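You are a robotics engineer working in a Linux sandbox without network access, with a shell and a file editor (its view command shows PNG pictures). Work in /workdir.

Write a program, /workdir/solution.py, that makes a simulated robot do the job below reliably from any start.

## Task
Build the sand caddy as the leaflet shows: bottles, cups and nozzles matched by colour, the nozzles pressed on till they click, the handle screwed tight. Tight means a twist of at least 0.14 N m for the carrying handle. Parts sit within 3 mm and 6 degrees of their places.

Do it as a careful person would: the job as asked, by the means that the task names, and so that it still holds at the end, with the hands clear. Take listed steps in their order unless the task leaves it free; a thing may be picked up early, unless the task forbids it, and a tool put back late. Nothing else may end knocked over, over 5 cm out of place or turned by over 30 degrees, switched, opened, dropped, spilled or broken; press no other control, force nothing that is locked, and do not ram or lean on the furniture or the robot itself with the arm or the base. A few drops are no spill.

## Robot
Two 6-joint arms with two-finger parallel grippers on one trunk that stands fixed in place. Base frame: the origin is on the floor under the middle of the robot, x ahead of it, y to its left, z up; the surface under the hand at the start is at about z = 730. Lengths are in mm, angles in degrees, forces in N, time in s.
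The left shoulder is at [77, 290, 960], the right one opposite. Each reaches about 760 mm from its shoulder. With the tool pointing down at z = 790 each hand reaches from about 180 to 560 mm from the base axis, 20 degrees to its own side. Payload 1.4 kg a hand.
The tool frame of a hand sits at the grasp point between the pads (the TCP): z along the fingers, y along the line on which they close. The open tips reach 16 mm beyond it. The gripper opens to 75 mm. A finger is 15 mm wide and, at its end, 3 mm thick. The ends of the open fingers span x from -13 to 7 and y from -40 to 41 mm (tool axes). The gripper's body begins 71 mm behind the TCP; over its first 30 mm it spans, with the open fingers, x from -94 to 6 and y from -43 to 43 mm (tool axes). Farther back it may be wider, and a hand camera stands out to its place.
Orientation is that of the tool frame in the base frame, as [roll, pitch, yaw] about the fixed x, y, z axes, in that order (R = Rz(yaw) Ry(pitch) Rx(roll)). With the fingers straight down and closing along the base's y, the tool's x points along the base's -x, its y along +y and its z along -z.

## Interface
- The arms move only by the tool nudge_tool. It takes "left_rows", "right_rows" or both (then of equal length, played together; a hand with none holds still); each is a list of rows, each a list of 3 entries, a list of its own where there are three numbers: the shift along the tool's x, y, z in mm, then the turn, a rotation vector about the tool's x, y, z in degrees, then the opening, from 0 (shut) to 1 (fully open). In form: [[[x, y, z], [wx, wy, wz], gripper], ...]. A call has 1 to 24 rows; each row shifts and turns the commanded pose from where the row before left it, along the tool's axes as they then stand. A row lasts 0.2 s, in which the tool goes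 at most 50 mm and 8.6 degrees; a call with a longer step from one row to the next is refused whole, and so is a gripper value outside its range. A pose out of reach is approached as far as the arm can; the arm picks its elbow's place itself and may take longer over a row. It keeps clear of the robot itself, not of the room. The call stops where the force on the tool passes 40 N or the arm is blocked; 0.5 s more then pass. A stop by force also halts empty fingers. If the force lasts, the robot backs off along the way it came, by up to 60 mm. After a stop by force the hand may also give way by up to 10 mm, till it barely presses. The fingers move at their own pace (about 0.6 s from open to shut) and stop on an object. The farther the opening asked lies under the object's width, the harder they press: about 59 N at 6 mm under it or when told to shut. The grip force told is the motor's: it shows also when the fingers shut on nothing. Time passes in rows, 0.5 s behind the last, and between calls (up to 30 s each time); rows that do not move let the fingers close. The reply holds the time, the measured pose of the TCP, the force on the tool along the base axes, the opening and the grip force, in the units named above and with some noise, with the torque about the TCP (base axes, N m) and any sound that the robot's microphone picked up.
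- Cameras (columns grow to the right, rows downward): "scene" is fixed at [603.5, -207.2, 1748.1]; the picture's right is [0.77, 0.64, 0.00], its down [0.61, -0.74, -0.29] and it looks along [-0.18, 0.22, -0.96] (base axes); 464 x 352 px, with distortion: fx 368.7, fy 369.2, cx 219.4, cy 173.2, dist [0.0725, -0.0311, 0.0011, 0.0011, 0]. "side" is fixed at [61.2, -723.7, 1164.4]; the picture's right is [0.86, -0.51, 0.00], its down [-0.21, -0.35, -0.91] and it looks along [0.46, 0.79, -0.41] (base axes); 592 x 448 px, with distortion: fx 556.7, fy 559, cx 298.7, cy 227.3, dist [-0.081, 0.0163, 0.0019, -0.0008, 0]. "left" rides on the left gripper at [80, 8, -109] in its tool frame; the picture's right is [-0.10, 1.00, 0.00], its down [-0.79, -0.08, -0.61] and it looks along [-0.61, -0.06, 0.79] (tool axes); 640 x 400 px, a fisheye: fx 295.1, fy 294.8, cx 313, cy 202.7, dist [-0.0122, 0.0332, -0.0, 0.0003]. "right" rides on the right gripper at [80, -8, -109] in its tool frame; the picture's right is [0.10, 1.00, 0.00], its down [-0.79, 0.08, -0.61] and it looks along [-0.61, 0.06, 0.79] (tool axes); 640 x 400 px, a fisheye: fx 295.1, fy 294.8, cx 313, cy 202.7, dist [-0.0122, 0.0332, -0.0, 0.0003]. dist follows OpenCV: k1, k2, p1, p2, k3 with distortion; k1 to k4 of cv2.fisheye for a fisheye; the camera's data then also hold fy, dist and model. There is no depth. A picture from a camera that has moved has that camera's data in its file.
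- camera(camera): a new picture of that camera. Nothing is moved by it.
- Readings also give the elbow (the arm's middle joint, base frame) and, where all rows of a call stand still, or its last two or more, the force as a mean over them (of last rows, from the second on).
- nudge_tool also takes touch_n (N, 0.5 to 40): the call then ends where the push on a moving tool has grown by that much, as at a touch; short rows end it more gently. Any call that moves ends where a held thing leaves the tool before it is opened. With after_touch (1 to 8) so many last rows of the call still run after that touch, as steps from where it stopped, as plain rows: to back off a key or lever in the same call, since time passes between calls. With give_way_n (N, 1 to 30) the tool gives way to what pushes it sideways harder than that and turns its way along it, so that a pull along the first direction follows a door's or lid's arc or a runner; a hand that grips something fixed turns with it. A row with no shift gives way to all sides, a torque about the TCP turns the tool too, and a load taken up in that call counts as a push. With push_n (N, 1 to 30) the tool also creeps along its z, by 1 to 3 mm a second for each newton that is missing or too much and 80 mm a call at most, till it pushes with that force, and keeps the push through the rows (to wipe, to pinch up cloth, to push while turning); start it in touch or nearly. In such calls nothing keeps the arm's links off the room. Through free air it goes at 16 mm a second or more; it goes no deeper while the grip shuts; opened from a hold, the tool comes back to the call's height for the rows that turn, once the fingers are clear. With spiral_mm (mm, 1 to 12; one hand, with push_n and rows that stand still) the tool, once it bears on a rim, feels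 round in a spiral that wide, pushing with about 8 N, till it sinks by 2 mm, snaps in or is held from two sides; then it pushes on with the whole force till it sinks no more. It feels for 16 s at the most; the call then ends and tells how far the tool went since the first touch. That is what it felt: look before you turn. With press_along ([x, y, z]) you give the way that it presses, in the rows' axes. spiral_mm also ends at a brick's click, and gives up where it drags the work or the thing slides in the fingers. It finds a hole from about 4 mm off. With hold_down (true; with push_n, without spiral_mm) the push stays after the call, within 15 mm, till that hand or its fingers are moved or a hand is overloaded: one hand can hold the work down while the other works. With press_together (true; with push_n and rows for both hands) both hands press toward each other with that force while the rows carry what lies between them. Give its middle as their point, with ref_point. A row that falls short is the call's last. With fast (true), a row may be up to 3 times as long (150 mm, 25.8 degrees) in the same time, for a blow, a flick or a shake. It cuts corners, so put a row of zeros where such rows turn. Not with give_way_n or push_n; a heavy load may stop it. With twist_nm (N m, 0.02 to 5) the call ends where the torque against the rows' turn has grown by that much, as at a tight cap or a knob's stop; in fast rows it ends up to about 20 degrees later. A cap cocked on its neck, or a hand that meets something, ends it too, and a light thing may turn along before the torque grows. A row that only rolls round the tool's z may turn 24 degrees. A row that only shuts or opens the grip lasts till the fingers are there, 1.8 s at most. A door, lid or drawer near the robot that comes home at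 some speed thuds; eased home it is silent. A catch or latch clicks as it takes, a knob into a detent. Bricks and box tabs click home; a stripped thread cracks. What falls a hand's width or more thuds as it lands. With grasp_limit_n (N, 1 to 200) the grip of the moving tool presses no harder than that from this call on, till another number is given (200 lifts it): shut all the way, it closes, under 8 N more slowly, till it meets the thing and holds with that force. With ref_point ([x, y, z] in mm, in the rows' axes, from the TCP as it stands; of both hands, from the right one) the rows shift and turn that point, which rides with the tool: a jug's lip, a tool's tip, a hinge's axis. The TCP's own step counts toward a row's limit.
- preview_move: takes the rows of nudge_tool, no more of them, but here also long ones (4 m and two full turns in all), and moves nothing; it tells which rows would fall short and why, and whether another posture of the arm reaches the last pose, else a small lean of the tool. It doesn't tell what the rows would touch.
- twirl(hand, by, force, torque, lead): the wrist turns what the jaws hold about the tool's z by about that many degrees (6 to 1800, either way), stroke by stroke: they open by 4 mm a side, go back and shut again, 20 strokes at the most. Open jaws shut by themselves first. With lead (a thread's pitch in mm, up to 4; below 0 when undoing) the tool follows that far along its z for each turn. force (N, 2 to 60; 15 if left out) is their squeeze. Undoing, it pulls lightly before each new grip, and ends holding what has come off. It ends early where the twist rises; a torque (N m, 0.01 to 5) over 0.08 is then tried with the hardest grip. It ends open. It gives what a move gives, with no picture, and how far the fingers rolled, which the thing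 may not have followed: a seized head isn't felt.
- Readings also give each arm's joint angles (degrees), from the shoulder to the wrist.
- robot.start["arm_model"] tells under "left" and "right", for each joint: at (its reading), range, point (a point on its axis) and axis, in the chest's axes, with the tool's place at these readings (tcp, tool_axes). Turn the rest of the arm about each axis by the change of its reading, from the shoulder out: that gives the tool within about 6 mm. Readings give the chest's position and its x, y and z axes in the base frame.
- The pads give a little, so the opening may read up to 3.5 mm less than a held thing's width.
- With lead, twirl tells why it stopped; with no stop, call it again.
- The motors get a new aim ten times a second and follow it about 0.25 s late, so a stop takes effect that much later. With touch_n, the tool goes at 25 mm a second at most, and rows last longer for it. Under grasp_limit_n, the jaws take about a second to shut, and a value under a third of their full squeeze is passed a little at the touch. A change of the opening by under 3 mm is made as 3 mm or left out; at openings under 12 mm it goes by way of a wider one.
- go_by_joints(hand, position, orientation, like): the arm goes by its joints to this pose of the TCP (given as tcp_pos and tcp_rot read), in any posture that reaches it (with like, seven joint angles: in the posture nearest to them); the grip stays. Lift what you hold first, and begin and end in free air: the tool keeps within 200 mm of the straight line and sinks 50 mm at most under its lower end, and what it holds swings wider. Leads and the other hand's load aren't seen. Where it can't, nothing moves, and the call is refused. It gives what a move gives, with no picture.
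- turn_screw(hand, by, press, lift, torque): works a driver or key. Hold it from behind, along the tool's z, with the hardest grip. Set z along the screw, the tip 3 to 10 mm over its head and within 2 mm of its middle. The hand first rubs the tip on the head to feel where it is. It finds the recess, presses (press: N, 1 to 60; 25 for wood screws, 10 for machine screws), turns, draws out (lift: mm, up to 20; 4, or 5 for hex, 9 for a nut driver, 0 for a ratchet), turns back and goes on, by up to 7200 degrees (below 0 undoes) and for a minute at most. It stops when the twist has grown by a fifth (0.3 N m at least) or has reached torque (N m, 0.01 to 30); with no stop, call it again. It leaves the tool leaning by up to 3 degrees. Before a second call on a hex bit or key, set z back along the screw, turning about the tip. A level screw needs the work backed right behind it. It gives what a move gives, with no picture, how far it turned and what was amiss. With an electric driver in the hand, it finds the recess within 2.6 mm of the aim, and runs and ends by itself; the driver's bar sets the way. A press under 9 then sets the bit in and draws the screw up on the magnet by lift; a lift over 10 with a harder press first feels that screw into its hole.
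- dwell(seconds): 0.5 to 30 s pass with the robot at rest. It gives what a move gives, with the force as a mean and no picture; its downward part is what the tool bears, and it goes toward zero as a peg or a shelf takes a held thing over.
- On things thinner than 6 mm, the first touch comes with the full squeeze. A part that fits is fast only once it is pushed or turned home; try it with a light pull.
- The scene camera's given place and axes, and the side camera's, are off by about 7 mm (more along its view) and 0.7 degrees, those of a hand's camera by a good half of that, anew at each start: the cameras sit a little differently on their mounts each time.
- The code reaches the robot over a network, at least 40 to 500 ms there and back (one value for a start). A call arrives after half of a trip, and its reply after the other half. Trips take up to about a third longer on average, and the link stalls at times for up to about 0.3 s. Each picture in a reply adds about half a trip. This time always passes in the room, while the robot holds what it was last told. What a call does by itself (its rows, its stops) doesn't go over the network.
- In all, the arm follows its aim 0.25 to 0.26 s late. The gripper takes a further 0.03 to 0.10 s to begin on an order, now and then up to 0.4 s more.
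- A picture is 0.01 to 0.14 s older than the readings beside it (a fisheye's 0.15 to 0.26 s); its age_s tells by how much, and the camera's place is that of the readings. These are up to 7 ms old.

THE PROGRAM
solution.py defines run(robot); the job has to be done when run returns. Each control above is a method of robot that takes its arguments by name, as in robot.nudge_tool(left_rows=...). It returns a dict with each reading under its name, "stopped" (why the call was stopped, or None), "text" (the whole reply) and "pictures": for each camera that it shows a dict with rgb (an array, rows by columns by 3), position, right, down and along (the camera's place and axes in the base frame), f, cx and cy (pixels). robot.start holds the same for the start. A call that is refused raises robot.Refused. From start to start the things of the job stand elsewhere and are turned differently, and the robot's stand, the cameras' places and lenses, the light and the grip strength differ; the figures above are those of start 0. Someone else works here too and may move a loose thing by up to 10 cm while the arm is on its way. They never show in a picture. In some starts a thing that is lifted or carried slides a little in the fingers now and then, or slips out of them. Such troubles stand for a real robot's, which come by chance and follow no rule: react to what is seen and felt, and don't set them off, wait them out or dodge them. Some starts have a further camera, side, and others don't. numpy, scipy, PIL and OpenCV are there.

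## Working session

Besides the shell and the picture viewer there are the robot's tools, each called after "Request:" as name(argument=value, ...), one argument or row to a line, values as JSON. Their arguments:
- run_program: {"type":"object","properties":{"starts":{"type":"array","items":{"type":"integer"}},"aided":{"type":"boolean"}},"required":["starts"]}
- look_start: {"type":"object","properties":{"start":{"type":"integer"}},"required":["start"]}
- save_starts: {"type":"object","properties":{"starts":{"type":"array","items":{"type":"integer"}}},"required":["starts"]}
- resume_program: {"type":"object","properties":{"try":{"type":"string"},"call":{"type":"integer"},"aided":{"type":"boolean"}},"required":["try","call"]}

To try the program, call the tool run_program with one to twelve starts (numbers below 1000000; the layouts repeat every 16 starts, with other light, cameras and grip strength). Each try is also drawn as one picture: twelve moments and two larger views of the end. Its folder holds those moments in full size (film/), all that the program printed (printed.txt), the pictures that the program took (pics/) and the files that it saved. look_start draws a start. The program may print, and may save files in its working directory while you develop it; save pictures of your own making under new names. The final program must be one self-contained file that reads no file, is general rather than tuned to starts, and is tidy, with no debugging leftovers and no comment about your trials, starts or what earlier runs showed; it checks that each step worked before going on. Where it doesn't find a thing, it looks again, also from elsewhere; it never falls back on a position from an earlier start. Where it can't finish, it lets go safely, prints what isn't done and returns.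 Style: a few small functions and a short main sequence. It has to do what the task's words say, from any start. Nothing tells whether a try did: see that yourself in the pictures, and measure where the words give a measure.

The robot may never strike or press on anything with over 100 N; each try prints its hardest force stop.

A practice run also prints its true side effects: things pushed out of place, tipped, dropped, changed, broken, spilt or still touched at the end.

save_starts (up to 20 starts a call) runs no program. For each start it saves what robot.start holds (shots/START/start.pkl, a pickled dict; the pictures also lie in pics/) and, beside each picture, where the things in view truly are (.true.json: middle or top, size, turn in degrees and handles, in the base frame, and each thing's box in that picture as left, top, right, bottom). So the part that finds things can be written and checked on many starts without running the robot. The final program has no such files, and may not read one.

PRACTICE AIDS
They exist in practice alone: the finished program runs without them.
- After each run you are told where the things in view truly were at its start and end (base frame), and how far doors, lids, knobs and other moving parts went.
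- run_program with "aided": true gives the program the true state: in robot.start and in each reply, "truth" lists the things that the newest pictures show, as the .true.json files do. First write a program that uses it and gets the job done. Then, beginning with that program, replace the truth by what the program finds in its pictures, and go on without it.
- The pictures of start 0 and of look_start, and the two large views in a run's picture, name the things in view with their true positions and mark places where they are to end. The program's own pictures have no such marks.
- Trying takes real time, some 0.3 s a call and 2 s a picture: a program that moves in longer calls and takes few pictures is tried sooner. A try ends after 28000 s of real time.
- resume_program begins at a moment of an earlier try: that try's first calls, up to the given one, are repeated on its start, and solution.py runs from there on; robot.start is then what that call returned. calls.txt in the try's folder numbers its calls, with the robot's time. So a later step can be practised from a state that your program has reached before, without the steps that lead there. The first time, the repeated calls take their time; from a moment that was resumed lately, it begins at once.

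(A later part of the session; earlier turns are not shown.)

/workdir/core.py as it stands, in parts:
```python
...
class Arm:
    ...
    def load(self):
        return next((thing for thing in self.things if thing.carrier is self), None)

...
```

```bash
cd /workdir && cat src/e_handling.py
```

```text
# ---------------------------------------------------------------- moving among the things

BLADE = np.linspace(FINGER, np.roll(FINGER, 1, axis=0), 4).reshape(-1, 3)
GRIP_HEIGHT = {"bottle": 58, "nozzle": 21, "handle": 146}  # where the grasp point goes, above a standing thing's bottom
PINCHED = {"bottle": 54, "nozzle": 6, "handle": 143}  # where along its axis the pads take it
CAUGHT = {"bottle": 86, "nozzle": 33, "handle": 168}  # where the grasp point is when the fingertips just hold its top
LIFT = {"bottle": (90, 85), "nozzle": (40, 45), "handle": (25, 105)}  # the room needed above where it stood and its seat
RIGHTING = {"bottle": 14, "nozzle": 38, "handle": 0}  # a lean from which it falls back onto its bottom
VIEWS = np.array([(540, 310), (330, 330), (520, 130), (330, 130), (430, 360), (430, 220)])  # points on an arm's side
SLACK = 18  # how much wider than a thing the fingers open
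SIDE_ROOM = 190  # how far the hand may go out beyond the outermost part


def clearance(arm, tool, opening, ignored=None, ground=0):
    """How far the hand at a pose, with its load, stays from the other things and from a ground level."""
    blade = BLADE + [0, opening / 2, 0]
    points = [HAND_BULK, blade, blade * [1, -1, 1]]
    if arm.load:
        half = 0.8 * arm.load.radius
        points.append(apply(arm.load.place, block((-half, -half, 0), (half, half, arm.load.height))))
    points = apply(tool, np.vstack(points))
    least = points[:, 2].min() - ground
    for thing in arm.things:
        if thing.place is not None and thing.carrier is not arm and thing is not ignored:
            local = apply(inv(thing.pose), points)
            gaps = np.c_[norm(local[:, :2], axis=1) - thing.radius, np.maximum(local[:, 2] - thing.height, -local[:, 2])]
            least = min(least, (norm(np.maximum(gaps, 0), axis=1) + np.minimum(gaps.max(1), 0)).min())
    return least


def cross_over(arm, goal, floor):
    """Go up, across and down to a pose, as low as the things on the way allow, but not under the floor."""
    start, first = arm.pose, None
    with suppress(Failure):
        for height in max(start[2, 3], goal[2, 3], floor) + np.arange(0, 260, 15):
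            first, last = (arm.solve(arm.within_reach(shifted(end, UP * (height - end[2, 3])))) for end in (start, goal))
            gaps = [clearance(arm, arm.true(angles), arm.opening, ground=TRAYS_TOP) for angles in np.linspace(first, last, 25)]
            if min(gaps) >= min(20, gaps[0] - 2, gaps[-1] - 2) > 5:
                break
    if first is None:
        first, last = arm.links, arm.solve(arm.within_reach(goal))
    count = int(max(norm((arm.true(last) - arm.true(first))[:3, 3]) / 26, np.abs(last - first).max() / 4.5)) + 1
    eased = (1 - np.cos(np.linspace(0, np.pi, count + 1))) / 2
    if not arm.glide(*[arm.true(first + (last - first) * part) for part in eased], goal, pace=44):
        raise Failure(f"the {arm.side} hand was stopped on its way")


def park(arm):
    berth = pointing(0, 10, (300, 1.1 * arm.base[1], TABLE + 240))
    if norm(change(inv(berth) @ arm.pose)) > 30:
        cross_over(arm, berth, TABLE + 240)


def travel(arm, goal, floor=TABLE):
    """Go to a pose, with the other arm out of the way."""
    park(arm.other)
    cross_over(arm, goal, floor)


def view(arm, point, height, tilt=15, turn=0):
    """A hand pose at a height above the table from which the camera looks at a point just beyond the fingertips."""
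    tool = pointing(arm.bearing(point) + turn, tilt, (*point[:2], TABLE + height))
    return arm.within_reach(shifted(tool, tool[:3, 0] * [1, 1, 0] * 0.35 * height))


def search(arm, *wanted):
    """Look over the table from one place after another, the arm's own side first, till some things are found."""
    for looker in (arm, arm.other, arm, arm.other):
        for _ in VIEWS:
            point = VIEWS[looker.views_taken % len(VIEWS)] * [1, np.sign(looker.base[1])]
            looker.views_taken += 1
            travel(looker, view(looker, point, 225, 5, -looker.bearing(point)), TABLE + 225)
            found = survey(looker, wanted)
            wanted = [thing for thing in wanted if thing not in found]
            if not wanted:
                return
        for thing in wanted:
            thing.upset = True
    raise Failure(f"the {wanted[0].name} is nowhere to be seen")


def clearest(arm, options, thing, rise, ignored=None):
    """Of (cost, pose) options for handling a thing, the best one to come down to: clear of others and within reach."""
    side = np.sign(arm.base[1])
    wall = max([330, *(side * other.middle[1] for other in arm.things if other.place is not None)]) + SIDE_ROOM

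    def worth(option):
        cost, tool = option
        gaps = [clearance(arm, shifted(tool, UP * up), thing.width + SLACK, ignored) for up in (0, 25, 50)]
        return min(18, wall - (side * apply(tool, HAND_BULK)[:, 1]).max(), *gaps) - cost

    for _, tool in sorted(options, key=worth, reverse=True):
        way_down = [shifted(tool, UP * up) for up in (rise, rise / 2, 0)]
        if all(map(arm.reaches, way_down)) and arm.may_go(*way_down):
            return tool
    raise Failure(f"the {arm.side} hand finds no way to reach with the {thing.name}")


def standing_grasps(arm, thing):
    """Grasps with their costs, which are high where the thing could not be put on its seat that way."""
    def placeable(tilt):
        over = thing.seat + UP * GRIP_HEIGHT[thing.kind]
        above = pose((0, 0, arm.bearing(over)))[:3, :3] @ (8, 0, LIFT[thing.kind][1])  # with some reach to spare
        tools = (pointing(arm.bearing(over) + turn, tilt, over) for turn in (0, 60, -60, 100, -100))
        return any(arm.reaches(tool) and arm.reaches(shifted(tool, above)) for tool in tools)

    point = apply(thing.pose, UP * GRIP_HEIGHT[thing.kind])
    costs = {tilt: 0.3 * abs(tilt - 12) + (0 if placeable(tilt) else 20) for tilt in (-28, -20, -12, -5, 3, 12, 18, 24, 30, 36)}
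    return [(cost + 0.05 * abs(turn), pointing(arm.bearing(point) + turn, tilt, point))
            for tilt, cost in costs.items() for turn in range(-80, 81, 20)]


def lying_grasps(thing):
    """Grasps across a lying thing with their costs, which are low where the hand has little to turn to stand it up."""
    point, (x, y, _) = apply(thing.pose, UP * PINCHED[thing.kind]), thing.pose[:3, 2]
    options = []
    for heading, way in ((np.degrees(np.arctan2(y, x)), -1), (np.degrees(np.arctan2(-y, -x)), 1)):
        for tilt in range(-32, 45, 4):
            for askew in (0, 15, -15, 30, -30):
                tool = pointing(heading + askew, tilt, point) @ pose(at=(0, 0, thing.radius - 21))
                options.append((0.2 * (44 - way * tilt + abs(askew)), tool))
    return options


def grip(arm, thing, grasp):
    """Go to a grasp and shut the fingers, which centres the thing between them. Tells whether they hold it."""
    arm.glide(grasp, pace=10)
    arm.settle(grasp, within=1.4)
    arm.set_opening(0)
    if not arm.grips(thing):
        arm.set_opening(thing.width + SLACK)
        return False
    seen, pinched = inv(arm.pose) @ thing.pose, UP * PINCHED[thing.kind]
    pitch = np.degrees(np.arctan2(seen[0, 2], seen[2, 2]))
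    thing.carrier, thing.place = arm, pose((0, pitch, 0), apply(seen, pinched) * [1, 0, 1]) @ pose(at=-pinched)
    return True


def let_go(arm, thing, place, carrier=None):
    thing.carrier, thing.place = carrier, place
    arm.set_opening(thing.width + SLACK)
    arm.glide(arm.within_reach(shifted(arm.pose, UP * (thing.height - GRIP_HEIGHT[thing.kind] + 36))))


def pick_up(arm, thing):
    """Look at a thing from near by and, if it is where it was, pick it up. Tells whether the hand has it."""
    planned, fallen = thing.pose, lies(thing.pose)
    options = lying_grasps(thing) if fallen else standing_grasps(arm, thing)
    grasp = clearest(arm, options, thing, 50 if fallen else LIFT[thing.kind][0], thing)
    arm.grip = (thing.width + SLACK) / 75
    travel(arm, shifted(grasp, UP * (thing.height - GRIP_HEIGHT[thing.kind] + 32)))
    if thing not in survey(arm, [thing]):
        thing.place = None
        return False
    ends = UP * [[0], [thing.height]]
    if norm(apply(thing.pose, ends) - apply(planned, ends), axis=1).max() > 12:
        return False
    moved = apply(thing.pose, UP * PINCHED[thing.kind]) - apply(planned, UP * PINCHED[thing.kind])
    if not grip(arm, thing, shifted(grasp, moved)):
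        thing.place, thing.upset = None, True
        return False
    arm.glide(shifted(arm.pose, UP * 25), pace=10, rest=0)
    return True


def set_down(arm, thing):
    """Put the held thing on the bare table: standing if the hand can turn that far, else lying handy for that."""
    righting, lying = RIGHTING[thing.kind], thing.lying
    points = [np.array([x, np.sign(arm.base[1]) * y]) for x in (260, 295) for y in range(190, 400, 60)]
    tools = [(lean, thing.resting(point, lean, arm.bearing(point) + turn, TABLE) @ inv(thing.place))
             for lean in {0, righting / 2, -righting / 2, righting, -righting, lying, -lying}
             for turn in (80, -80, 45, -45, 0) for point in points]
    tool = clearest(arm, [(0.2 * abs(lean) + 0.003 * norm(change(inv(arm.pose) @ tool)), tool) for lean, tool in tools], thing, 50)
    travel(arm, shifted(tool, UP * 30), TABLE + 110)
    arm.glide(shifted(tool, -2 * UP), pace=4)
    where = tool @ thing.place
    let_go(arm, thing, where if lies(where) else thing.resting(thing.middle, floor=TABLE))


def trace_slip(arm, thing):
    """A thing that has slipped hangs by its neck in the fingertips, or it has fallen and may have upset others."""
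    arm.send([], rest=3)
    for part in arm.things:
        part.upset = True
    if arm.opening < 2:
        thing.put(None)
    else:
        thing.place = thing.place @ pose(at=UP * (inv(thing.place)[2, 3] - CAUGHT[thing.kind]))
        look(arm, {thing: SLID}, FAR)


def free_hand(arm):
    """Set down what the hand carries, let go of anything else, and park it."""
    for _ in range(2):
        with suppress(Failure):
            if arm.load and not arm.grips(arm.load):
                trace_slip(arm, arm.load)
            if arm.load:
                set_down(arm, arm.load)
    if arm.grip == 0 and not arm.load:
        arm.set_opening(arm.opening + SLACK)
    with suppress(Failure):
        park(arm)


def nearer(arm, thing):
    """The arm, or the other one if that is clearly nearer to a thing."""
    return arm.other if norm(thing.middle - arm.base) > norm(thing.middle - arm.other.base) + 60 else arm


def take(arm, thing):
    """Get a thing upright into the hand that is nearer to it. Returns that arm."""
    for _ in range(10):
        if thing.place is None:
            search(arm, thing)
        arm = nearer(arm, thing)
        if pick_up(arm, thing):
            if not lies(thing.pose):
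                return arm
            set_down(arm, thing)
    raise Failure(f"the {thing.name} could not be taken")


def holding(thing, at, heading):
    """The hand pose that has the held thing upright with its bottom at a point."""
    hand = inv(thing.place)
    return pose((0, 0, heading - heading_of(hand)), at) @ hand
```

```bash
cd /workdir && cat src/f_task.py
```

```text
# ---------------------------------------------------------------- the job

WORK_X = 312  # where both arms reach all of the foot
UPRIGHT_WRIST = 10.4  # the tilt that puts the wrist right above the grasp point
CREEP = 0.5  # how far the hand creeps ahead as it bears down
HOME, TIGHT = 0.12, 0.18  # N m over the twist of the freely turning handle


def find_foot(arm, foot):
    """Place the foot, looking from one place after another."""
    known = [] if foot.place is None else [foot.place[:2, 3]]
    for point in (*known, (470, 0), (330, 0), (470, 140), (470, -140)):
        travel(arm, view(arm, point, 230, 10), TABLE + 230)
        picture = arm.picture()
        for guess in (*(guess_foot(arm, picture, height) for height in (24, 50, 92)), foot.place):
            if guess is not None and Sighting(arm, picture, {foot: FOOT_ROUGH}, FAR, guess).accept():
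                return
    raise Failure("the foot is nowhere to be seen")


def calibrate(arm, foot):
    """Learn the arm's errors from views of the foot, which also gives both arms one frame."""
    known = foot.place
    find_foot(arm, foot)
    if norm((foot.place - known)[:3, 3]) < 60 and abs(change(known @ inv(foot.place))[5]) < 10:
        stand = pose(at=-arm.base) @ known @ inv(foot.place) @ pose(at=arm.base)
        arm.errors[BASE] = change(stand @ step(arm.errors[BASE]))
        foot.put(known)
    for height, tilt, turn in ((130, 15, 35), (90, 30, 0), (130, 15, -35), (200, 5, 0)):
        travel(arm, view(arm, foot.place[:3, 3], height, tilt, turn))
        if not look(arm, {foot: STILL}, FAR):
            find_foot(arm, foot)


def astray(arm, foot):
    """Whether the foot is off its berth and still bare: loaded, it can't be taken by its collar."""
    return norm(foot.place[:3, 3] - foot.berth) > 20 and all(thing.carrier is not foot for thing in arm.things)


def drag(arm, foot):
    """Slide the gripped foot toward its berth, as far as the hand can go and keeps hold of it, and let it go.

    The foot is too heavy to carry, so the hand only takes some weight off it, and pulls harder as long as it sticks.
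    """
    grasp, held, whole = arm.pose, inv(arm.pose) @ foot.place, (foot.berth - foot.place[:3, 3]) * [1, 1, 0]
    pull, come = 6, np.zeros(3)
    while arm.grips(foot) and (whole - come) @ whole > 4 * norm(whole) and pull < 18:
        way = (whole - come) / norm(whole - come)
        ahead = shifted(grasp, come + way * min(20, norm(whole - come)))
        if not (arm.reaches(ahead) and arm.may_go(ahead)):
            break
        lead = arm.lead_for(pull * way + 8 * UP, (0, 0, 12))
        if not arm.send([arm.solve(between(arm.pose, ahead, part)) + lead for part in (0.5, 1)], rest=1):
            break
        before, come = come, (arm.pose @ held - foot.place)[:3, 3] * [1, 1, 0]
        pull += (come - before) @ way < 6
    arm.anchor()
    foot.put(pose((0, 0, heading_of(arm.pose @ held)), (*(arm.pose @ held)[:2, 3], TABLE)))
    arm.set_opening(foot.width + 14)


def draw_near(arm, foot):
    """Take the foot by the collar of its stud and bring it to its berth, where both arms can work on it."""
    for _ in range(6):
        if not astray(arm, foot):
            return
        middle = foot.place[:3, 3]
        collar, back = middle + UP * (COLLAR_TOP - 1), pose(at=(0, 0, -12))
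        options = [(0.2 * abs(tilt - 15) + 0.1 * abs(turn), pointing(arm.bearing(middle) + turn, tilt, collar) @ back)
                   for tilt in range(-20, 45, 5) for turn in (0, 35, -35, 70, -70)]
        grasp = clearest(arm, options, foot, 30, foot)
        arm.grip = (foot.width + 14) / 75
        travel(arm, shifted(grasp, UP * 30))
        if look(arm, {foot: FOOT_RESTING}):
            grasp = shifted(grasp, foot.place[:3, 3] - middle)
            arm.settle(shifted(grasp, UP * 22))
            arm.glide(grasp, pace=6)
            arm.settle(grasp)
            arm.set_opening(0)
            drag(arm, foot)
            arm.glide(arm.within_reach(shifted(arm.pose, UP * 60)))
        find_foot(arm, foot)
    raise Failure("the foot could not be drawn near")


def set_up(arm, foot):
    """Calibrate both arms and bring the foot within their reach."""
    find_foot(arm, foot)
    near = min(arm, arm.other, key=lambda each: norm(each.base - foot.place[:3, 3]))
    calibrate(near, foot)
    foot.berth = np.array([WORK_X, np.clip(0.55 * foot.place[1, 3], -55, 55), TABLE])  # clear of both trays
    for _ in range(4):
        draw_near(near, foot)
        known = foot.place
        calibrate(near.other, foot)
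        find_foot(near, foot)
        if norm((foot.place - known)[:3, 3]) < 12:
            return
    raise Failure("the arms don't agree where the foot is")


def sees_both(arm, thing, foot):
    """Place the held thing, which may have slid in the fingers, and what it goes on by one picture."""
    picture, below = arm.picture(), {thing.base: SEATED, foot: FOOT_RESTING}
    sighting = Sighting(arm, picture, {thing: HELD, **below})
    if sighting.score < SEEN[thing.kind][1] + 0.3:
        pinched = pose(at=UP * PINCHED[thing.kind])
        slides = [(0, 0, 0), *np.diag([8, 8, 12]), *np.diag([-8, -8, -12])]
        guesses = [thing.place @ pinched @ pose((0, pitch, 0), (x, 0, z)) @ inv(pinched) for x, z, pitch in slides]
        slid = max((Sighting(arm, picture, {thing: SLID, **below}, FAR, guess) for guess in guesses), key=lambda fit: fit.support)
        sighting = slid if slid.support > 1.3 * sighting.support else sighting
    return sighting.sees(thing.base) and sighting.accept()


def offer(arm, thing, foot):
    """Carry the held thing to just above its seat, checking both on the way. Returns the hand's heading."""
    for _ in range(3):
        options = [(0.05 * abs(turn), holding(thing, thing.seat, arm.bearing(thing.seat) + turn)) for turn in range(-100, 101, 20)]
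        heading = heading_of(clearest(arm, options, thing, LIFT[thing.kind][1], thing.base))
        for height in (LIFT[thing.kind][1], thing.entry + 16):
            travel(arm, holding(thing, thing.seat + UP * height, heading))
            if not sees_both(arm, thing, foot):
                break
        else:
            return heading
        find_foot(arm, foot)
        if astray(arm, foot):
            raise Failure("the foot has been moved")
    raise Failure(f"the {thing.name} could not be brought to its place")


def lower(arm, thing, heading, aim):
    """Lower the held thing onto a point and let it bear there lightly. Returns how far below the point it has sunk."""
    bottom = thing.place[:3, 3]
    arm.glide(holding(thing, aim + UP * 5, heading), pace=5, rest=1)
    arm.settle(holding(thing, aim + UP * 4, heading), bottom, 1.2)
    arm.glide(holding(thing, aim - UP, heading), pace=2, rest=0)
    arm.send([arm.command + arm.lead_for(-UP * force, bottom) for force in (2.5, 5)])
    return aim[2] - thing.pose[2, 3] - GIVE * arm.force[2]


def sound_rim(arm, thing, heading, rim):
    """How much lower than expected the held thing touches a rim. That tells what the camera can't: how far away it is."""
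    for depth in (0, 3):
        sunk = depth + lower(arm, thing, heading, rim - UP * depth)
        if arm.force[2] > 1:
            return sunk
    return 0


def enter(arm, thing, foot):
    """Set the held thing into its seat, trying round about where it seems to be. Returns the hand's heading."""
    for spread in (1.3, 2.3, 0.8, 1.8):
        heading = offer(arm, thing, foot)
        axes, rim = pose((0, 0, heading))[:3, :3], thing.seat + UP * thing.entry
        sunk = sound_rim(arm, thing, heading, rim + axes @ (0, 5, 0))
        if -5 < sunk < 7:
            sight = (thing.pose - arm.pose @ arm.mount)[:3, 3]
            thing.put(shifted(thing.pose, sight * sunk / sight[2]), arm)
            for x, y in spread * np.array([(0, 0), (0, 0), (-1, 0), (0, -1), (0, 1), (1, 0)]):
                if lower(arm, thing, heading, rim + axes @ (x - CREEP, y, 0)) > thing.entry / 6:
                    return heading
        arm.glide(shifted(arm.pose, UP * 15))
    raise Failure(f"the {thing.name} doesn't go in")


def slide_in(arm, thing, foot, short=0):
    """Enter the held thing and slide it down till it is at most so far short of its seat."""
    heading = enter(arm, thing, foot)
    arm.glide(holding(thing, thing.seat + UP * (short - 3), heading), pace=4)
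    if (thing.pose[:3, 3] - thing.seat)[2] > short + 3:
        arm.glide(holding(thing, thing.seat + UP * (thing.entry + 12), heading), pace=4)
        raise Failure(f"the {thing.name} doesn't slide down")


def leave(arm, thing, foot):
    """Let go of a part that is on, and see that it sits in its place."""
    let_go(arm, thing, thing.home, thing.base)
    for turn in (None, 25, -25):
        if turn:
            travel(arm, view(arm, thing.seat, thing.seat[2] - TABLE + thing.height + 45, 20, turn))
        sighting = Sighting(arm, arm.picture(), {thing: SEATED, foot: FOOT_RESTING})
        sighting.accept()
        if sighting.score > 0.8 * SEEN[thing.kind][1]:
            return
    thing.put(None)
    raise Failure(f"the {thing.name} isn't in its place")


def seat_bottle(arm, bottle, foot):
    slide_in(arm, bottle, foot)
    leave(arm, bottle, foot)


def press(arm, nozzle, heading):
    """Press the held nozzle down, harder and harder, and ease off. Tells whether it clicked."""
    arm.clicked = False
    for force in (10, 16, 21, 26, 30, 34):
        if not arm.clicked:
            arm.send([arm.links + arm.lead_for(-UP * force, nozzle.place[:3, 3])], rest=3)
    arm.glide(holding(nozzle, nozzle.seat, heading), pace=2)
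    return arm.clicked


def press_nozzle(arm, nozzle, foot):
    """Without a click the nozzle is taken higher up, lest the fingertips bear on the bottle, and pressed again."""
    heading = enter(arm, nozzle, foot)
    for _ in range(4):
        if press(arm, nozzle, heading):
            break
        nozzle.carrier, nozzle.place = nozzle.base, shifted(nozzle.home, UP * 2)
        arm.set_opening(nozzle.width + 7)
        if not grip(arm, nozzle, pose(arm.pose[:3, :3], apply(nozzle.pose, UP * (GRIP_HEIGHT["nozzle"] + 1)))):
            break
    leave(arm, nozzle, foot)
    if not arm.clicked:
        raise Failure(f"the {nozzle.name} doesn't click")


def swing(arm, point, turn):
    """Turn the hand about the vertical through a point, to a heading so far from the arm's bearing. Tells whether it got there."""
    bearing = arm.bearing(point)
    now = (heading_of(arm.pose) - bearing + 180) % 360 - 180
    turns = np.linspace(now, turn, int(abs(turn - now) / 7.6) + 2)[1:]
    return arm.follow([pointing(bearing + angle, UPRIGHT_WRIST, point) for angle in turns])


def stroke(arm, handle, squeeze, turns):
    """Take the handle's knob afresh and turn it step by step. Yields the twist after each step, as long as the grip holds."""
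    knob = apply(handle.pose, UP * (GRIP_HEIGHT["handle"] - 3))
    arm.set_opening(handle.width + SLACK)
    swing(arm, knob, 90)
    arm.settle(pointing(arm.bearing(knob) + 90, UPRIGHT_WRIST, knob))
    arm.set_opening(0, grasp_limit_n=squeeze)
    arm.send([], rest=3)
    for turn in turns:
        if not (swing(arm, knob - 2 * UP, turn) and arm.grips(handle)):
            return
        yield arm.torque[2]


def tighten(arm, handle):
    """Run the handle down with a light grip, which slips once it is home, and then pull it tight with a firm one."""
    twists = []
    for _ in range(12):
        for twist in stroke(arm, handle, 23, range(60, -91, -30)):
            twists.append(twist)
            free = np.median(twists)
            if twist > free + HOME:
                if sum(pull > free + TIGHT for pull in stroke(arm, handle, 31, (80, 70, 60))) > 1:
                    return True
                break
    return False


def screw_handle(arm, handle, foot):
    slide_in(arm, handle, foot, THREAD)
    handle.carrier, handle.place = foot, shifted(handle.home, UP * THREAD / 2)
    tight = tighten(arm, handle)
    leave(arm, handle, foot)
    if not tight:
        raise Failure("the handle doesn't get tight")


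def put_on(arm, thing, foot):
    """Take a part and fix it in its place."""
    fix = {"bottle": seat_bottle, "nozzle": press_nozzle, "handle": screw_handle}[thing.kind]
    if thing.carrier is None:
        draw_near(nearer(arm, foot), foot)
    fix(thing.carrier or take(arm, thing), thing, foot)


def persist(action, arm, thing, *others):
    """Do something with a thing, beginning again after a mishap unless that thing is already on."""
    for tries_left in reversed(range(6)):
        try:
            return action(arm, thing, *others)
        except (Failure, arm.robot.Refused) as trouble:
            if thing.is_on or not tries_left:
                raise
            print(f"Trying again: {trouble}")
            free_hand(arm)
            free_hand(arm.other)


def run(robot):
    foot, bottles, nozzles, handle = make_parts()
    parts = [*bottles, *nozzles, handle]
    left, right = (Arm(robot, side, [foot, *parts]) for side in ("left", "right"))
    left.other, right.other = right, left
    try:
        for arm in (right, left):
            arm.anchor()
            arm.calibrate_mount()
            park(arm)
        persist(set_up, left, foot)
        persist(search, right, *nozzles, handle)
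        persist(search, left, *bottles)
        for part in parts:
            persist(put_on, left if part in bottles else right, part, foot)
        print("The sand caddy is built.")
    except (Failure, robot.Refused) as trouble:
        missing = [part.name for part in parts if not part.is_on]
        print(f"Stopped: {trouble}. Not put on: {', '.join(missing) or 'nothing'}.")
    for arm in (left, right):
        with suppress(robot.Refused):
            free_hand(arm)
```

```bash
cd /workdir && cat full.py dev.py slipres.py check.py; ls runs/059 | head -30; for d in runs/059/*31008* runs/059/*31014*; do echo $d; ls $d | head -30; done
```

```text
from dev import *
def run(robot): core.run(Spy(robot))
"""Development hooks: logs every call, keeps the truth, draws the fits."""
import numpy as np, pickle, cv2, os, time, core
from core import *
np.set_printoptions(precision=2,suppress=True,linewidth=220)
LOG=open('dev.txt','a',buffering=1)
def log(*a): print(*a,file=LOG)
class Spy:
    def __init__(s,robot): s.r=robot; s.start=robot.start; s.Refused=robot.Refused; s.truth={}; s.n=0; s.note(robot.start); s.t=robot.start.get('t',0); s.pic=None
    def note(s,r):
        for t in r.get('truth') or []: s.truth[t['name']]=t
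    def __getattr__(s,name):
        def call(**kw):
            r=getattr(s.r,name)(**kw); s.note(r); s.n+=1; s.t=r.get('t',s.t)
            if name=='camera': s.pic=r['pictures']; return r
            extra=[l for l in r['text'].split('\n') if not l.startswith(('t:','left_','right_','chest','left joints allow','right joints allow','stops so far','head pan'))]
            if (extra and extra!=['every row is in reach']) or r['stopped']: log('   !!',s.n,name,r['stopped'],extra)
            return r
        return call
    def true(s,thing):
        n={'foot':'caddy foot','handle':'carrying handle'}.get(thing.name,thing.name.replace('bottle','sand bottle')); t=s.truth.get(n)
        return t and (t['centre'],t['yaw'],t['tilt'],t['foot_top_z'])
_init=Sighting.__init__; count=[0]; DRAW=[True]
def init(self,arm,picture,loose,reaches=NEAR,guess=None):
    t0=time.process_time(); _init(self,arm,picture,loose,reaches,guess); self.picture=picture; self.dt=time.process_time()-t0
    if guess is None or self.sought.kind=='foot': report(self)
def report(self,tag='fit'):
    count[0]+=1; arm,picture,loose=self.arm,self.picture,self.loose; mv=self.x[27:]
    log(f'   {tag} {count[0]} call {getattr(arm.robot,"n",0)}',' '.join(f'{t.name}:{self.match[t]:.2f}' for t in loose),'moved',mv,'pass',self.x[PASSING][:3],f'{self.dt:.1f}s')
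    if DRAW[0]:
        im=cv2.resize(np.clip(picture.rgb,0,255).astype(np.uint8)[...,::-1],None,fx=2,fy=2,interpolation=cv2.INTER_CUBIC)
        scene=dict(zip(self.before,self.in_camera(self.x,self.before)))
        for t in loose:
            p,n,pa=outline(picture,scene,t)
            if not len(p): continue
            uv=picture.pixels(apply(scene[t],p)); off,w=picture.edges(uv,n,pa,2)
            for u,o,ww in zip(uv,off,w): cv2.circle(im,tuple(((u+.5)*2-.5).round().astype(int).tolist()),1,(255,255,255) if ww>0 and abs(o)<1.1 else (0,0,255),-1)
        os.makedirs('fit',exist_ok=True); cv2.imwrite(f'fit/{count[0]:03d}.jpg',im,[cv2.IMWRITE_JPEG_QUALITY,85])
Sighting.__init__=init
_best=core.best_of
def best_of(ss):
    ss=list(ss); b=_best(ss); report(b,f'best of {len(ss)} (lean {lean_of(b.places(b.x)[b.sought]):.0f})'); return b
core.best_of=best_of
def state(arm,tag=''):
    p=arm.pose; log(f'{tag} call {arm.robot.n} t={arm.robot.t} {arm.side} at',p[:3,3],'head',round(heading_of(p),1),'tilt',round(180-lean_of(p),1),'lead',arm.command-arm.motors,'F',arm.force,'T',arm.torque,'open',arm.opening,arm.squeeze)
_glide=Arm.glide
def glide(self,*goals,**kw):
    r=_glide(self,*goals,**kw); log('   glide call',self.robot.n,'t',self.robot.t,'to',goals[-1][:3,3],'miss',self.pose[:3,3]-goals[-1][:3,3],'dq',self.links-self.solve(goals[-1]),'lead',self.command-self.links,'trim',self.trim); return r
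Arm.glide=glide
_picture=Arm.picture
def picture(self):
    p=_picture(self); robot=self.robot; os.makedirs('obs',exist_ok=True); others=[self.other]
    for a in [self,*others]: a.robot=None
    pickle.dump((self,{**{k:v for k,v in robot.pic[self.side].items() if k!='rgb'},'jpg':cv2.imencode('.png',np.asarray(robot.pic[self.side]['rgb'])[...,::-1])[1]},dict(robot.truth)),open(f'obs/{robot.n:03d}.pkl','wb'))
    for a in [self,*others]: a.robot=robot
    return p
Arm.picture=picture
_lower=core.lower
def lower(arm,thing,heading,aim):
    r=_lower(arm,thing,heading,aim); ax=pose((0,0,heading))[:3,:3]
    log(f'LOWER {thing.name} call {arm.robot.n} aim',(aim-thing.seat)@ax,'at',(thing.pose[:3,3]-thing.seat)@ax,f'sunk {r:.2f} lean {lean_of(thing.pose):.1f} F',arm.force); return r
core.lower=lower
_lead=Arm.lead_for
def lead_for(arm,force,point):
    t=[t for t in arm.things if t.carrier is arm]
    if t and t[0].base: log(f'   push {force} call {arm.robot.n} now at',t[0].pose[:3,3]-t[0].seat,'F',arm.force,'T',arm.torque,'open',arm.opening)
    return _lead(arm,force,point)
Arm.lead_for=lead_for
_put_on=core.put_on; ARMS=[]
_arm_init=Arm.__init__
def arm_init(self,*a): _arm_init(self,*a); ARMS.append(self)
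Arm.__init__=arm_init
def put_on(arm,thing,foot):
    save(ARMS,'before_'+thing.name.replace(' ','_')); r=_put_on(arm,thing,foot); log('PLACED',thing.name,'call',arm.robot.n,'t',arm.robot.t,arm.robot.true(thing),'base',arm.robot.true(thing.base)); return r
core.put_on=put_on
_swing=core.swing
def swing(arm,point,turn):
    r=_swing(arm,point,turn); log('SWING',turn,'call',arm.robot.n,'miss',arm.pose[:3,3]-point,'F',arm.force,'T',arm.torque,'open',arm.opening,arm.squeeze); return r
core.swing=swing
_print=print
def cprint(*a): _print(*a); log('PRINT',*a)
core.print=cprint
def save(arms,tag):
    robot=arms[0].robot
    for a in arms: a.robot=None
    pickle.dump((robot.n,arms),open(f'{tag}.pkl','wb'))
    for a in arms: a.robot=robot
    log('SAVED',tag,'call',robot.n,'t',robot.t)
def load(robot,path):
    robot.n,arms=pickle.load(open('/workdir/runs/'+path+'.pkl','rb'))
    for a in arms: a.robot=robot; a.clicked=False; a.views_taken=getattr(a,'views_taken',0)
    ARMS[:]=arms
    f,B,N,H=make_parts(); arms[0].other,arms[1].other=arms[1],arms[0]
    for t,new in zip(arms[0].things,[f,*B,*N,H]):
        for k,v in vars(new).items():
            if k not in ('carrier','place','base','berth') and (k!='upset' or k not in vars(t)): setattr(t,k,v)
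    return arms

def wrap(name):
    f=getattr(core,name)
    def g(arm,thing,*a):
        log(name.upper(),thing.name,'call',arm.robot.n,arm.side,'est',None if thing.place is None else (thing.middle,round(lean_of(thing.pose))),'true',arm.robot.true(thing))
        r=f(arm,thing,*a); log('  ',name,'->',r,'call',arm.robot.n,'est',None if thing.place is None else (thing.middle,round(lean_of(thing.pose))),'true',arm.robot.true(thing),'tool',round(heading_of(arm.pose)),round(180-lean_of(arm.pose))); return r
    setattr(core,name,g)
for name in ('pick_up','set_down','grip'): wrap(name)
from dev import *
def run(robot):
    robot=Spy(robot); arms=load(robot,'040_start7001/before_purple_nozzle'); left,right=arms
    foot=left.things[0]
    for part in left.things[6:8]:
        arm=core.take(right,part)
        # put it back, and take it again by its cone
        arm.glide(shifted(arm.pose,-23*UP),pace=5); held=part.place; part.put(part.pose)
        arm.set_opening(40); arm.glide(shifted(arm.pose,13*UP),pace=5); arm.set_opening(0); arm.glide(shifted(arm.pose,50*UP),pace=10)
        part.carrier,part.place=arm,held; log('CONE opening',arm.opening,robot.true(part))
        core.free_hand(arm); log('AFTER FREE',part.carrier,part.place is not None and part.middle,robot.true(part))
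        core.put_on(right,part,foot)
    for a in arms: core.free_hand(a)
"""Summarise dev logs of a run."""
import sys,glob,re,os
for d in sorted(glob.glob(f'runs/{sys.argv[1]}_*')):
    L=open(d+'/dev.txt').read().split('\n') if os.path.exists(d+'/dev.txt') else []
    print(d,'placed',sum(l.startswith('PLACED') for l in L),'lowers',sum(l.startswith('LOWER') for l in L),'picks',sum(l.startswith('PICK_UP') for l in L),'swings',sum(l.startswith('SWING') for l in L))
    for l in L:
        if l.startswith('PRINT') and 'is built' not in l: print('    ',l[:150])
        if '!!' in l and not re.search(r"None \['(sound|heard|the microphone)",l) and 'preview_move' not in l and 'snap' not in l and 'click' not in l: print('    ',l[:170])
runs/059/*31008*
runs/059/*31014*ls: cannot access 'runs/059': No such file or directory
ls: cannot access 'runs/059/*31008*': No such file or directory
ls: cannot access 'runs/059/*31014*': No such file or directory
```

```bash
cd /workdir && ls -d runs/059* && for s in 31008 31014; do d=runs/059_start$s; ls $d | head -30; grep SAVED $d/dev.txt; cat $d/printed.txt | head -30; done
```

```text
runs/059_start31008
runs/059_start31009
runs/059_start31010
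runs/059_start31011
runs/059_start31012
runs/059_start31013
runs/059_start31014
runs/059_start31015
runs/059_start31016
runs/059_start31017
runs/059_start31018
runs/059_start31019
before_blue_bottle.pkl
before_green_bottle.pkl
before_purple_bottle.pkl
before_yellow_bottle.pkl
calls.txt
dev.txt
film
film.png
fit
obs
pics
printed.txt
solution.py
SAVED before_purple_bottle call 96 t 149.8
SAVED before_blue_bottle call 135 t 204.9
SAVED before_green_bottle call 167 t 255.4
SAVED before_yellow_bottle call 197 t 301.9
SAVED before_yellow_bottle call 210 t 326.6
SAVED before_yellow_bottle call 334 t 628.8
SAVED before_yellow_bottle call 452 t 931.7
SAVED before_yellow_bottle call 570 t 1231.7
SAVED before_yellow_bottle call 697 t 1546.8
Trying again: the yellow bottle has slipped
Trying again: the yellow bottle could not be taken
Trying again: the yellow bottle could not be taken
Trying again: the yellow bottle could not be taken
Trying again: the yellow bottle could not be taken
Stopped: the yellow bottle could not be taken. Not put on: yellow bottle, red bottle, purple nozzle, blue nozzle, green nozzle, yellow nozzle, red nozzle, handle.
before_purple_bottle.pkl
calls.txt
dev.txt
film
film.png
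fit
obs
pics
printed.txt
solution.py
SAVED before_purple_bottle call 99 t 137.0
SAVED before_purple_bottle call 116 t 162.9
SAVED before_purple_bottle call 568 t 994.1
SAVED before_purple_bottle call 1105 t 1978.6
SAVED before_purple_bottle call 1546 t 2795.9
SAVED before_purple_bottle call 1622 t 2935.5
Trying again: the purple bottle has slipped
Trying again: the purple bottle could not be taken
Trying again: the purple bottle could not be taken
Trying again: the purple bottle could not be taken
Trying again: the purple bottle is nowhere to be seen
Stopped: the purple bottle could not be taken. Not put on: purple bottle, blue bottle, green bottle, yellow bottle, red bottle, purple nozzle, blue nozzle, green nozzle, yellow nozzle, red nozzle, handle.
```

```bash
cd /workdir && d=runs/059_start31008; awk '/SAVED before_yellow_bottle call 197/{p=1} p{print; n++} n>70{exit}' $d/dev.txt | grep -v "glide call" | cut -c1-260; ls $d/obs | tr '\n' ' ' | cut -c1-600
```

```text
SAVED before_yellow_bottle call 197 t 301.9
PICK_UP yellow bottle call 197 left est (array([561.48, 403.5 , 771.87]), 0) true ([553.0, 415.0, 772.0], -65.0, 0, [734.0, 811.0])
   fit 42 call 201 yellow bottle:0.75 moved [-0.56  0.43  0.08] pass [-0.01 -0.03  0.06] 0.1s
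   fit 43 call 201 red bottle:0.84 moved [-0.32  0.94 -0.09] pass [-0.02 -0.06 -0.06] 0.1s
GRIP yellow bottle call 201 left est (array([560.92, 403.93, 771.96]), 0) true ([553.0, 415.0, 772.0], -65.0, 0, [734.0, 811.0])
   grip -> True call 203 est (array([560.84, 404.3 , 771.95]), 0) true ([553.0, 415.0, 773.0], -65.0, 0, [734.0, 811.0]) tool 12 12
   pick_up -> True call 204 est (array([557.15, 403.58, 788.51]), 1) true ([549.0, 414.0, 787.0], -65.0, 1, [748.0, 826.0]) tool 12 11
   !! 206 nudge_tool stopped in row 5 (left hand): the held thing left the tool; the commanded pose is now the measured one ['stopped in row 5 (left hand): the held thing left the tool; the commanded pose is now the measured one']
PRINT Trying again: the yellow bottle has slipped
SAVED before_yellow_bottle call 210 t 326.6
   best of 2 (lean 0) 44 call 213 yellow bottle:0.18 moved [-1.59 -2.18  0.01] pass [-0.  0.  0.] 0.1s
   fit 45 call 213 red bottle:0.85 moved [ 1.17 -2.8   0.04] pass [0.05 0.17 0.02] 0.1s
   best of 1 (lean 0) 46 call 216 yellow bottle:0.11 moved [-2.3   5.53 -0.12] pass [-0.   -0.01 -0.  ] 0.1s
   best of 14 (lean 92) 47 call 219 yellow bottle:0.63 moved [-5.44 -3.56 -0.22 -1.95 -1.16  1.74] pass [-0.01  0.01 -0.01] 0.1s
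PICK_UP yellow bottle call 219 left est (array([504.6 , 482.71, 749.78]), 92) true ([498.0, 492.0, 753.0], 177.0, 104, [721.0, 784.0])
   fit 48 call 224 yellow bottle:0.09 moved [ 0.09  0.07  0.01  0.03  0.01 -3.32] pass [ 0.   -0.01  0.  ] 0.1s
   best of 28 (lean 89) 49 call 224 yellow bottle:0.41 moved [-1.41  1.84  0.39  0.49  0.27 -3.18] pass [0.01 0.   0.01] 0.1s
   pick_up -> False call 224 est None true ([498.0, 492.0, 753.0], 177.0, 104, [721.0, 784.0]) tool -58 40
   best of 14 (lean 91) 50 call 228 yellow bottle:0.54 moved [-5.05 -8.75 -0.   -1.   -0.65  6.43] pass [-0.01  0.02  0.  ] 0.1s
PICK_UP yellow bottle call 228 left est (array([509.63, 479.3 , 750.  ]), 91) true ([498.0, 492.0, 753.0], 177.0, 104, [721.0, 784.0])
   fit 51 call 233 yellow bottle:0.10 moved [0.94 0.19 0.02 0.2  0.14 0.09] pass [ 0.01 -0.05 -0.01] 0.1s
   best of 28 (lean 89) 52 call 233 yellow bottle:0.39 moved [-2.09  1.68  1.04  1.23  0.68 -1.98] pass [0.02 0.   0.03] 0.1s
   pick_up -> False call 233 est None true ([498.0, 492.0, 753.0], 177.0, 104, [721.0, 784.0]) tool -54 40
   best of 14 (lean 93) 53 call 237 yellow bottle:0.60 moved [-2.2  -5.36  0.25 -2.36 -1.33 -1.3 ] pass [-0.    0.01  0.01] 0.1s
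   fit 54 call 237 red bottle:0.85 moved [-0.47  0.3  -0.  ] pass [-0.02 -0.02 -0.  ] 0.1s
PICK_UP yellow bottle call 237 left est (array([508.52, 481.51, 750.25]), 93) true ([498.0, 492.0, 753.0], 177.0, 104, [721.0, 784.0])
   fit 55 call 242 yellow bottle:0.17 moved [-0.89 -1.08  0.07  0.04  0.01 -4.03] pass [ 0.02  0.08 -0.  ] 0.1s
   best of 41 (lean 89) 56 call 242 yellow bottle:0.37 moved [ 0.23  0.72  0.23  0.92  0.48 -4.3 ] pass [ 0.01 -0.    0.01] 0.1s
   pick_up -> False call 242 est None true ([498.0, 492.0, 753.0], 177.0, 104, [721.0, 784.0]) tool -61 40
   best of 14 (lean 89) 57 call 246 yellow bottle:0.18 moved [14.12 -1.64  0.41 -0.27  0.49 -1.85] pass [0.02 0.   0.02] 0.1s
   best of 2 (lean 0) 58 call 249 yellow bottle:0.18 moved [-1.82 -1.21 -0.  ] pass [-0.  0.  0.] 0.1s
   fit 59 call 249 red bottle:0.83 moved [ 0.17 -0.22  0.01] pass [0.01 0.01 0.01] 0.1s
   best of 1 (lean 0) 60 call 252 yellow bottle:0.11 moved [-1.39  5.82 -0.13] pass [-0.   -0.01 -0.01] 0.1s
   best of 14 (lean 91) 61 call 255 yellow bottle:0.71 moved [-7.31  2.75 -0.13  1.19  0.77  5.97] pass [-0.01 -0.   -0.  ] 0.1s
PICK_UP yellow bottle call 255 left est (array([515.12, 467.55, 749.87]), 91) true ([498.0, 492.0, 753.0], 177.0, 104, [721.0, 784.0])
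   fit 62 call 260 yellow bottle:0.06 moved [-0.09  0.81  0.05 -0.15 -0.11  0.42] pass [ 0.03  0.03 -0.01] 0.1s
   best of 15 (lean 93) 63 call 260 yellow bottle:0.28 moved [-1.29  3.94  0.27 -2.45  0.73 28.18] pass [0.01 0.   0.01] 0.1s
   pick_up -> False call 260 est None true ([498.0, 492.0, 753.0], 177.0, 104, [721.0, 784.0]) tool 126 32
   best of 14 (lean 91) 64 call 264 yellow bottle:0.54 moved [-4.55 -8.95 -0.27 -0.68 -0.45  8.31] pass [-0.01  0.02 -0.01] 0.1s
PICK_UP yellow bottle call 264 left est (array([509.09, 478.74, 749.73]), 91) true ([498.0, 492.0, 753.0], 177.0, 104, [721.0, 784.0])
   fit 65 call 269 yellow bottle:0.14 moved [-1.91 -1.7   0.06  0.14  0.1  -3.15] pass [0.01 0.16 0.  ] 0.1s
   best of 41 (lean 89) 66 call 269 yellow bottle:0.39 moved [-3.41  3.13  1.63  0.99  0.56 -1.56] pass [0.04 0.   0.05] 0.1s
   pick_up -> False call 269 est None true ([498.0, 492.0, 753.0], 177.0, 104, [721.0, 784.0]) tool -52 40
   best of 14 (lean 93) 67 call 273 yellow bottle:0.59 moved [-2.15 -5.29  0.17 -2.34 -1.31 -1.5 ] pass [-0.    0.01  0.01] 0.1s
   fit 68 call 273 red bottle:0.87 moved [-0.55  0.35 -0.05] pass [-0.02 -0.02 -0.03] 0.1s
PICK_UP yellow bottle call 273 left est (array([508.46, 481.46, 750.17]), 93) true ([498.0, 492.0, 753.0], 177.0, 104, [721.0, 784.0])
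   fit 69 call 278 yellow bottle:0.23 moved [-0.6  -0.79 -0.08 -0.06 -0.05 -5.05] pass [ 0.01  0.06 -0.02] 0.1s
   best of 41 (lean 87) 70 call 278 yellow bottle:0.37 moved [ 0.53 -0.16  0.66  2.32  1.21 -4.8 ] pass [ 0.02 -0.    0.02] 0.1s
   pick_up -> False call 278 est None true ([498.0, 492.0, 753.0], 177.0, 104, [721.0, 784.0]) tool -62 36
007.pkl 010.pkl 013.pkl 016.pkl 019.pkl 022.pkl 026.pkl 065.pkl 069.pkl 072.pkl 075.pkl 078.pkl 081.pkl 085.pkl 089.pkl 093.pkl 096.pkl 100.pkl 109.pkl 112.pkl 135.pkl 139.pkl 149.pkl 152.pkl 167.pkl 171.pkl 178.pkl 181.pkl 197.pkl 201.pkl 213.pkl 216.pkl 219.pkl 224.pkl 228.pkl 233.pkl 237.pkl 242.pkl 246.pkl 249.pkl 252.pkl 255.pkl 260.pkl 264.pkl 269.pkl 273.pkl 278.pkl 282.pkl 285.pkl 288.pkl 291.pkl 296.pkl 300.pkl 305.pkl 309.pkl 314.pkl 318.pkl 321.pkl 324.pkl 327.pkl 332.pkl 337.pkl 342.pkl 346.pkl 351.pkl 355.pkl 358.pkl 361.pkl 364.pkl 369.pkl 373.pkl 378.pkl 382.pkl 387.pkl 391.pkl 
```

```bash
cd /workdir && d=runs/059_start31014; awk '/SAVED before_purple_bottle call 99/{p=1} p{print; n++} n>70{exit}' $d/dev.txt | grep -v "glide call" | cut -c1-260; ls $d/obs | sort -n | tr '\n' ' ' | cut -c1-400
```

```text
SAVED before_purple_bottle call 99 t 137.0
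PICK_UP purple bottle call 99 left est (array([420.53, 281.53, 770.8 ]), 0) true ([419.0, 275.0, 772.0], -65.0, 0, [734.0, 811.0])
   fit 28 call 103 purple bottle:0.71 moved [-0.55  0.69  0.05] pass [-0.02 -0.04  0.04] 0.1s
   fit 29 call 103 yellow bottle:0.85 moved [-0.49 -0.46 -0.28] pass [-0.05  0.03 -0.17] 0.1s
   fit 30 call 103 red bottle:0.76 moved [-0.09 -0.55 -0.16] pass [-0.02  0.03 -0.1 ] 0.1s
GRIP purple bottle call 103 left est (array([419.98, 282.23, 770.85]), 0) true ([419.0, 275.0, 772.0], -65.0, 0, [734.0, 811.0])
   grip -> True call 109 est (array([420.01, 282.94, 770.85]), 0) true ([419.0, 275.0, 773.0], -65.0, 1, [734.0, 812.0]) tool -3 12
   pick_up -> True call 110 est (array([418.16, 283.17, 796.44]), 0) true ([417.0, 275.0, 798.0], -65.0, 1, [759.0, 837.0]) tool -3 12
   !! 112 nudge_tool stopped in row 15 (left hand): the held thing left the tool; the commanded pose is now the measured one ['stopped in row 15 (left hand): the held thing left the tool; the commanded pose is now the measured one']
PRINT Trying again: the purple bottle has slipped
SAVED before_purple_bottle call 116 t 162.9
   best of 10 (lean 90) 31 call 119 purple bottle:0.19 moved [ 3.03  5.93 -0.14 -0.27 -0.17  4.66] pass [ 0.   -0.01 -0.01] 0.1s
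   fit 32 call 119 green bottle:0.86 moved [ 1.22 -0.63 -0.01] pass [ 0.05  0.04 -0.01] 0.1s
   fit 33 call 119 red bottle:0.77 moved [ 1.94 -0.3   0.08] pass [0.08 0.02 0.05] 0.1s
   best of 2 (lean 0) 34 call 122 purple bottle:0.20 moved [ 3.81  3.7  -0.03] pass [ 0.   -0.01 -0.  ] 0.1s
   fit 35 call 122 blue bottle:0.76 moved [ 2.44 -1.88 -0.08] pass [ 0.09  0.12 -0.06] 0.1s
   best of 1 (lean 0) 36 call 125 purple bottle:0.42 moved [14.   -7.42  0.5 ] pass [0.02 0.01 0.02] 0.1s
   fit 37 call 125 blue bottle:0.47 moved [-0.69  2.31 -0.07] pass [-0.03 -0.14 -0.04] 0.1s
   fit 38 call 125 yellow bottle:0.80 moved [-0.84 -0.08 -0.07] pass [-0.04  0.01 -0.04] 0.1s
   fit 39 call 125 red bottle:0.82 moved [-1.62 -0.13 -0.19] pass [-0.07  0.01 -0.11] 0.1s
PICK_UP purple bottle call 125 left est (array([301.88,  53.36, 783.  ]), 0) true ([299.0, 63.0, 800.0], -97.0, 0, [762.0, 839.0])
   fit 40 call 129 purple bottle:0.06 moved [ 0.88  0.59 -0.03] pass [ 0.   -0.07 -0.02] 0.1s
   best of 11 (lean 89) 41 call 129 purple bottle:0.16 moved [ 2.57  3.14 -0.21  1.13  0.57 -6.67] pass [-0.   -0.01 -0.01] 0.1s
   fit 42 call 129 red bottle:0.86 moved [ 1.6  -0.34  0.11] pass [ 0.07 -0.06  0.06] 0.1s
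   fit 43 call 129 green nozzle:0.95 moved [-1.02  1.8  -0.25] pass [-0.11 -0.03 -0.14] 0.1s
   pick_up -> False call 129 est None true ([299.0, 63.0, 800.0], -97.0, 0, [762.0, 839.0]) tool -46 12
   best of 10 (lean 0) 44 call 132 purple bottle:0.00 moved [ 6.85 19.11 -0.08] pass [ 0.01 -0.03 -0.  ] 0.1s
   fit 45 call 132 blue bottle:0.65 moved [ 1.06 -1.66 -0.1 ] pass [ 0.04  0.1  -0.07] 0.1s
   fit 46 call 132 green bottle:0.75 moved [-1.38 -0.29 -0.14] pass [-0.06  0.02 -0.08] 0.1s
   fit 47 call 132 red bottle:0.85 moved [-0.86  0.15 -0.12] pass [-0.04 -0.01 -0.07] 0.1s
   best of 1 (lean 0) 48 call 135 purple bottle:0.00 moved [0. 0. 0.] pass [0. 0. 0.] 0.0s
   fit 49 call 135 green bottle:0.79 moved [-0.14  0.9   0.07] pass [-0.   -0.06  0.04] 0.1s
   fit 50 call 135 yellow bottle:0.77 moved [0.96 0.62 0.06] pass [ 0.04 -0.04  0.04] 0.1s
   fit 51 call 135 red bottle:0.74 moved [-0.18  0.89  0.02] pass [-0.01 -0.06  0.02] 0.1s
   best of 9 (lean 90) 52 call 138 purple bottle:0.10 moved [12.88 -1.87  0.14  0.13  0.08  6.12] pass [0.01 0.   0.  ] 0.1s
   fit 53 call 138 blue bottle:0.66 moved [-1.14  0.49 -0.02] pass [-0.05 -0.03 -0.01] 0.1s
   best of 10 (lean 90) 54 call 141 purple bottle:0.21 moved [ 3.84  6.33 -0.15 -0.27 -0.17  6.74] pass [ 0.   -0.01 -0.01] 0.1s
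   fit 55 call 141 green bottle:0.79 moved [ 0.96 -0.72 -0.02] pass [ 0.04  0.05 -0.02] 0.1s
   fit 56 call 141 red bottle:0.80 moved [ 0.86 -0.54  0.06] pass [0.04 0.03 0.03] 0.1s
   best of 2 (lean 0) 57 call 144 purple bottle:0.22 moved [1.25 4.74 0.11] pass [ 0.   -0.01  0.  ] 0.1s
   fit 58 call 144 blue bottle:0.76 moved [ 1.29 -0.99 -0.08] pass [ 0.05  0.06 -0.05] 0.1s
   best of 1 (lean 0) 59 call 147 purple bottle:0.00 moved [ 5.71 -2.75  0.2 ] pass [0.01 0.   0.01] 0.1s
   fit 60 call 147 blue bottle:0.44 moved [-0.41  2.06 -0.07] pass [-0.02 -0.13 -0.04] 0.1s
   fit 61 call 147 green bottle:0.82 moved [-1.15 -0.13 -0.15] pass [-0.05  0.01 -0.09] 0.1s
   best of 14 (lean 90) 62 call 151 purple bottle:0.10 moved [14.   -0.01  0.15  0.06  0.1   6.48] pass [0.02 0.   0.  ] 0.1s
   fit 63 call 151 purple nozzle:1.00 moved [-0.26  1.65 -0.05] pass [-0.01 -0.1  -0.03] 0.1s
   fit 64 call 151 blue nozzle:0.97 moved [-0.46  1.42 -0.07] pass [-0.02 -0.09 -0.04] 0.1s
   fit 65 call 151 green nozzle:1.00 moved [ 0.45 -0.    0.01] pass [0.02 0.   0.01] 0.1s
   fit 66 call 151 yellow nozzle:1.00 moved [-0.66 -0.18 -0.04] pass [-0.03  0.01 -0.03] 0.1s
   fit 67 call 151 red nozzle:1.00 moved [-0.66  0.79 -0.08] pass [-0.03 -0.05 -0.05] 0.1s
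   fit 68 call 151 handle:0.97 moved [-0.31 -1.57 -0.01] pass [-0.01  0.1  -0.01] 0.1s
007.pkl 010.pkl 013.pkl 016.pkl 019.pkl 022.pkl 026.pkl 065.pkl 069.pkl 072.pkl 075.pkl 078.pkl 081.pkl 085.pkl 089.pkl 092.pkl 096.pkl 099.pkl 103.pkl 119.pkl 122.pkl 125.pkl 129.pkl 132.pkl 135.pkl 138.pkl 141.pkl 144.pkl 147.pkl 151.pkl 154.pkl 159.pkl 162.pkl 165.pkl 168.pkl 171.pkl 174.pkl 177.pkl 181.pkl 184.pkl 187.pkl 190.pkl 193.pkl 196.pkl 200.pkl 203.pkl 206.pkl 209.pkl 212.pkl 215.pkl 
```

```bash
cd /workdir && cat > getobs.py <<'EOF'
import sys,pickle,cv2,numpy as np,core
ims=[]
for a in sys.argv[1:]:
    run,n=a.split(':'); arm,data,truth=pickle.load(open(f'runs/{run}/obs/{int(n):03d}.pkl','rb'))
    im=cv2.imdecode(data['jpg'],1); cv2.putText(im,a,(5,15),0,0.5,(0,0,255),1); ims.append(im)
while len(ims)%2: ims.append(ims[0]*0)
cv2.imwrite('pics/m.png',np.vstack([np.hstack(ims[i:i+2]) for i in range(0,len(ims),2)]))
EOF
python3 getobs.py 059_start31008:219 059_start31008:224 059_start31008:260 059_start31014:125 059_start31014:129 059_start31014:151
```

```text
(no output)
```

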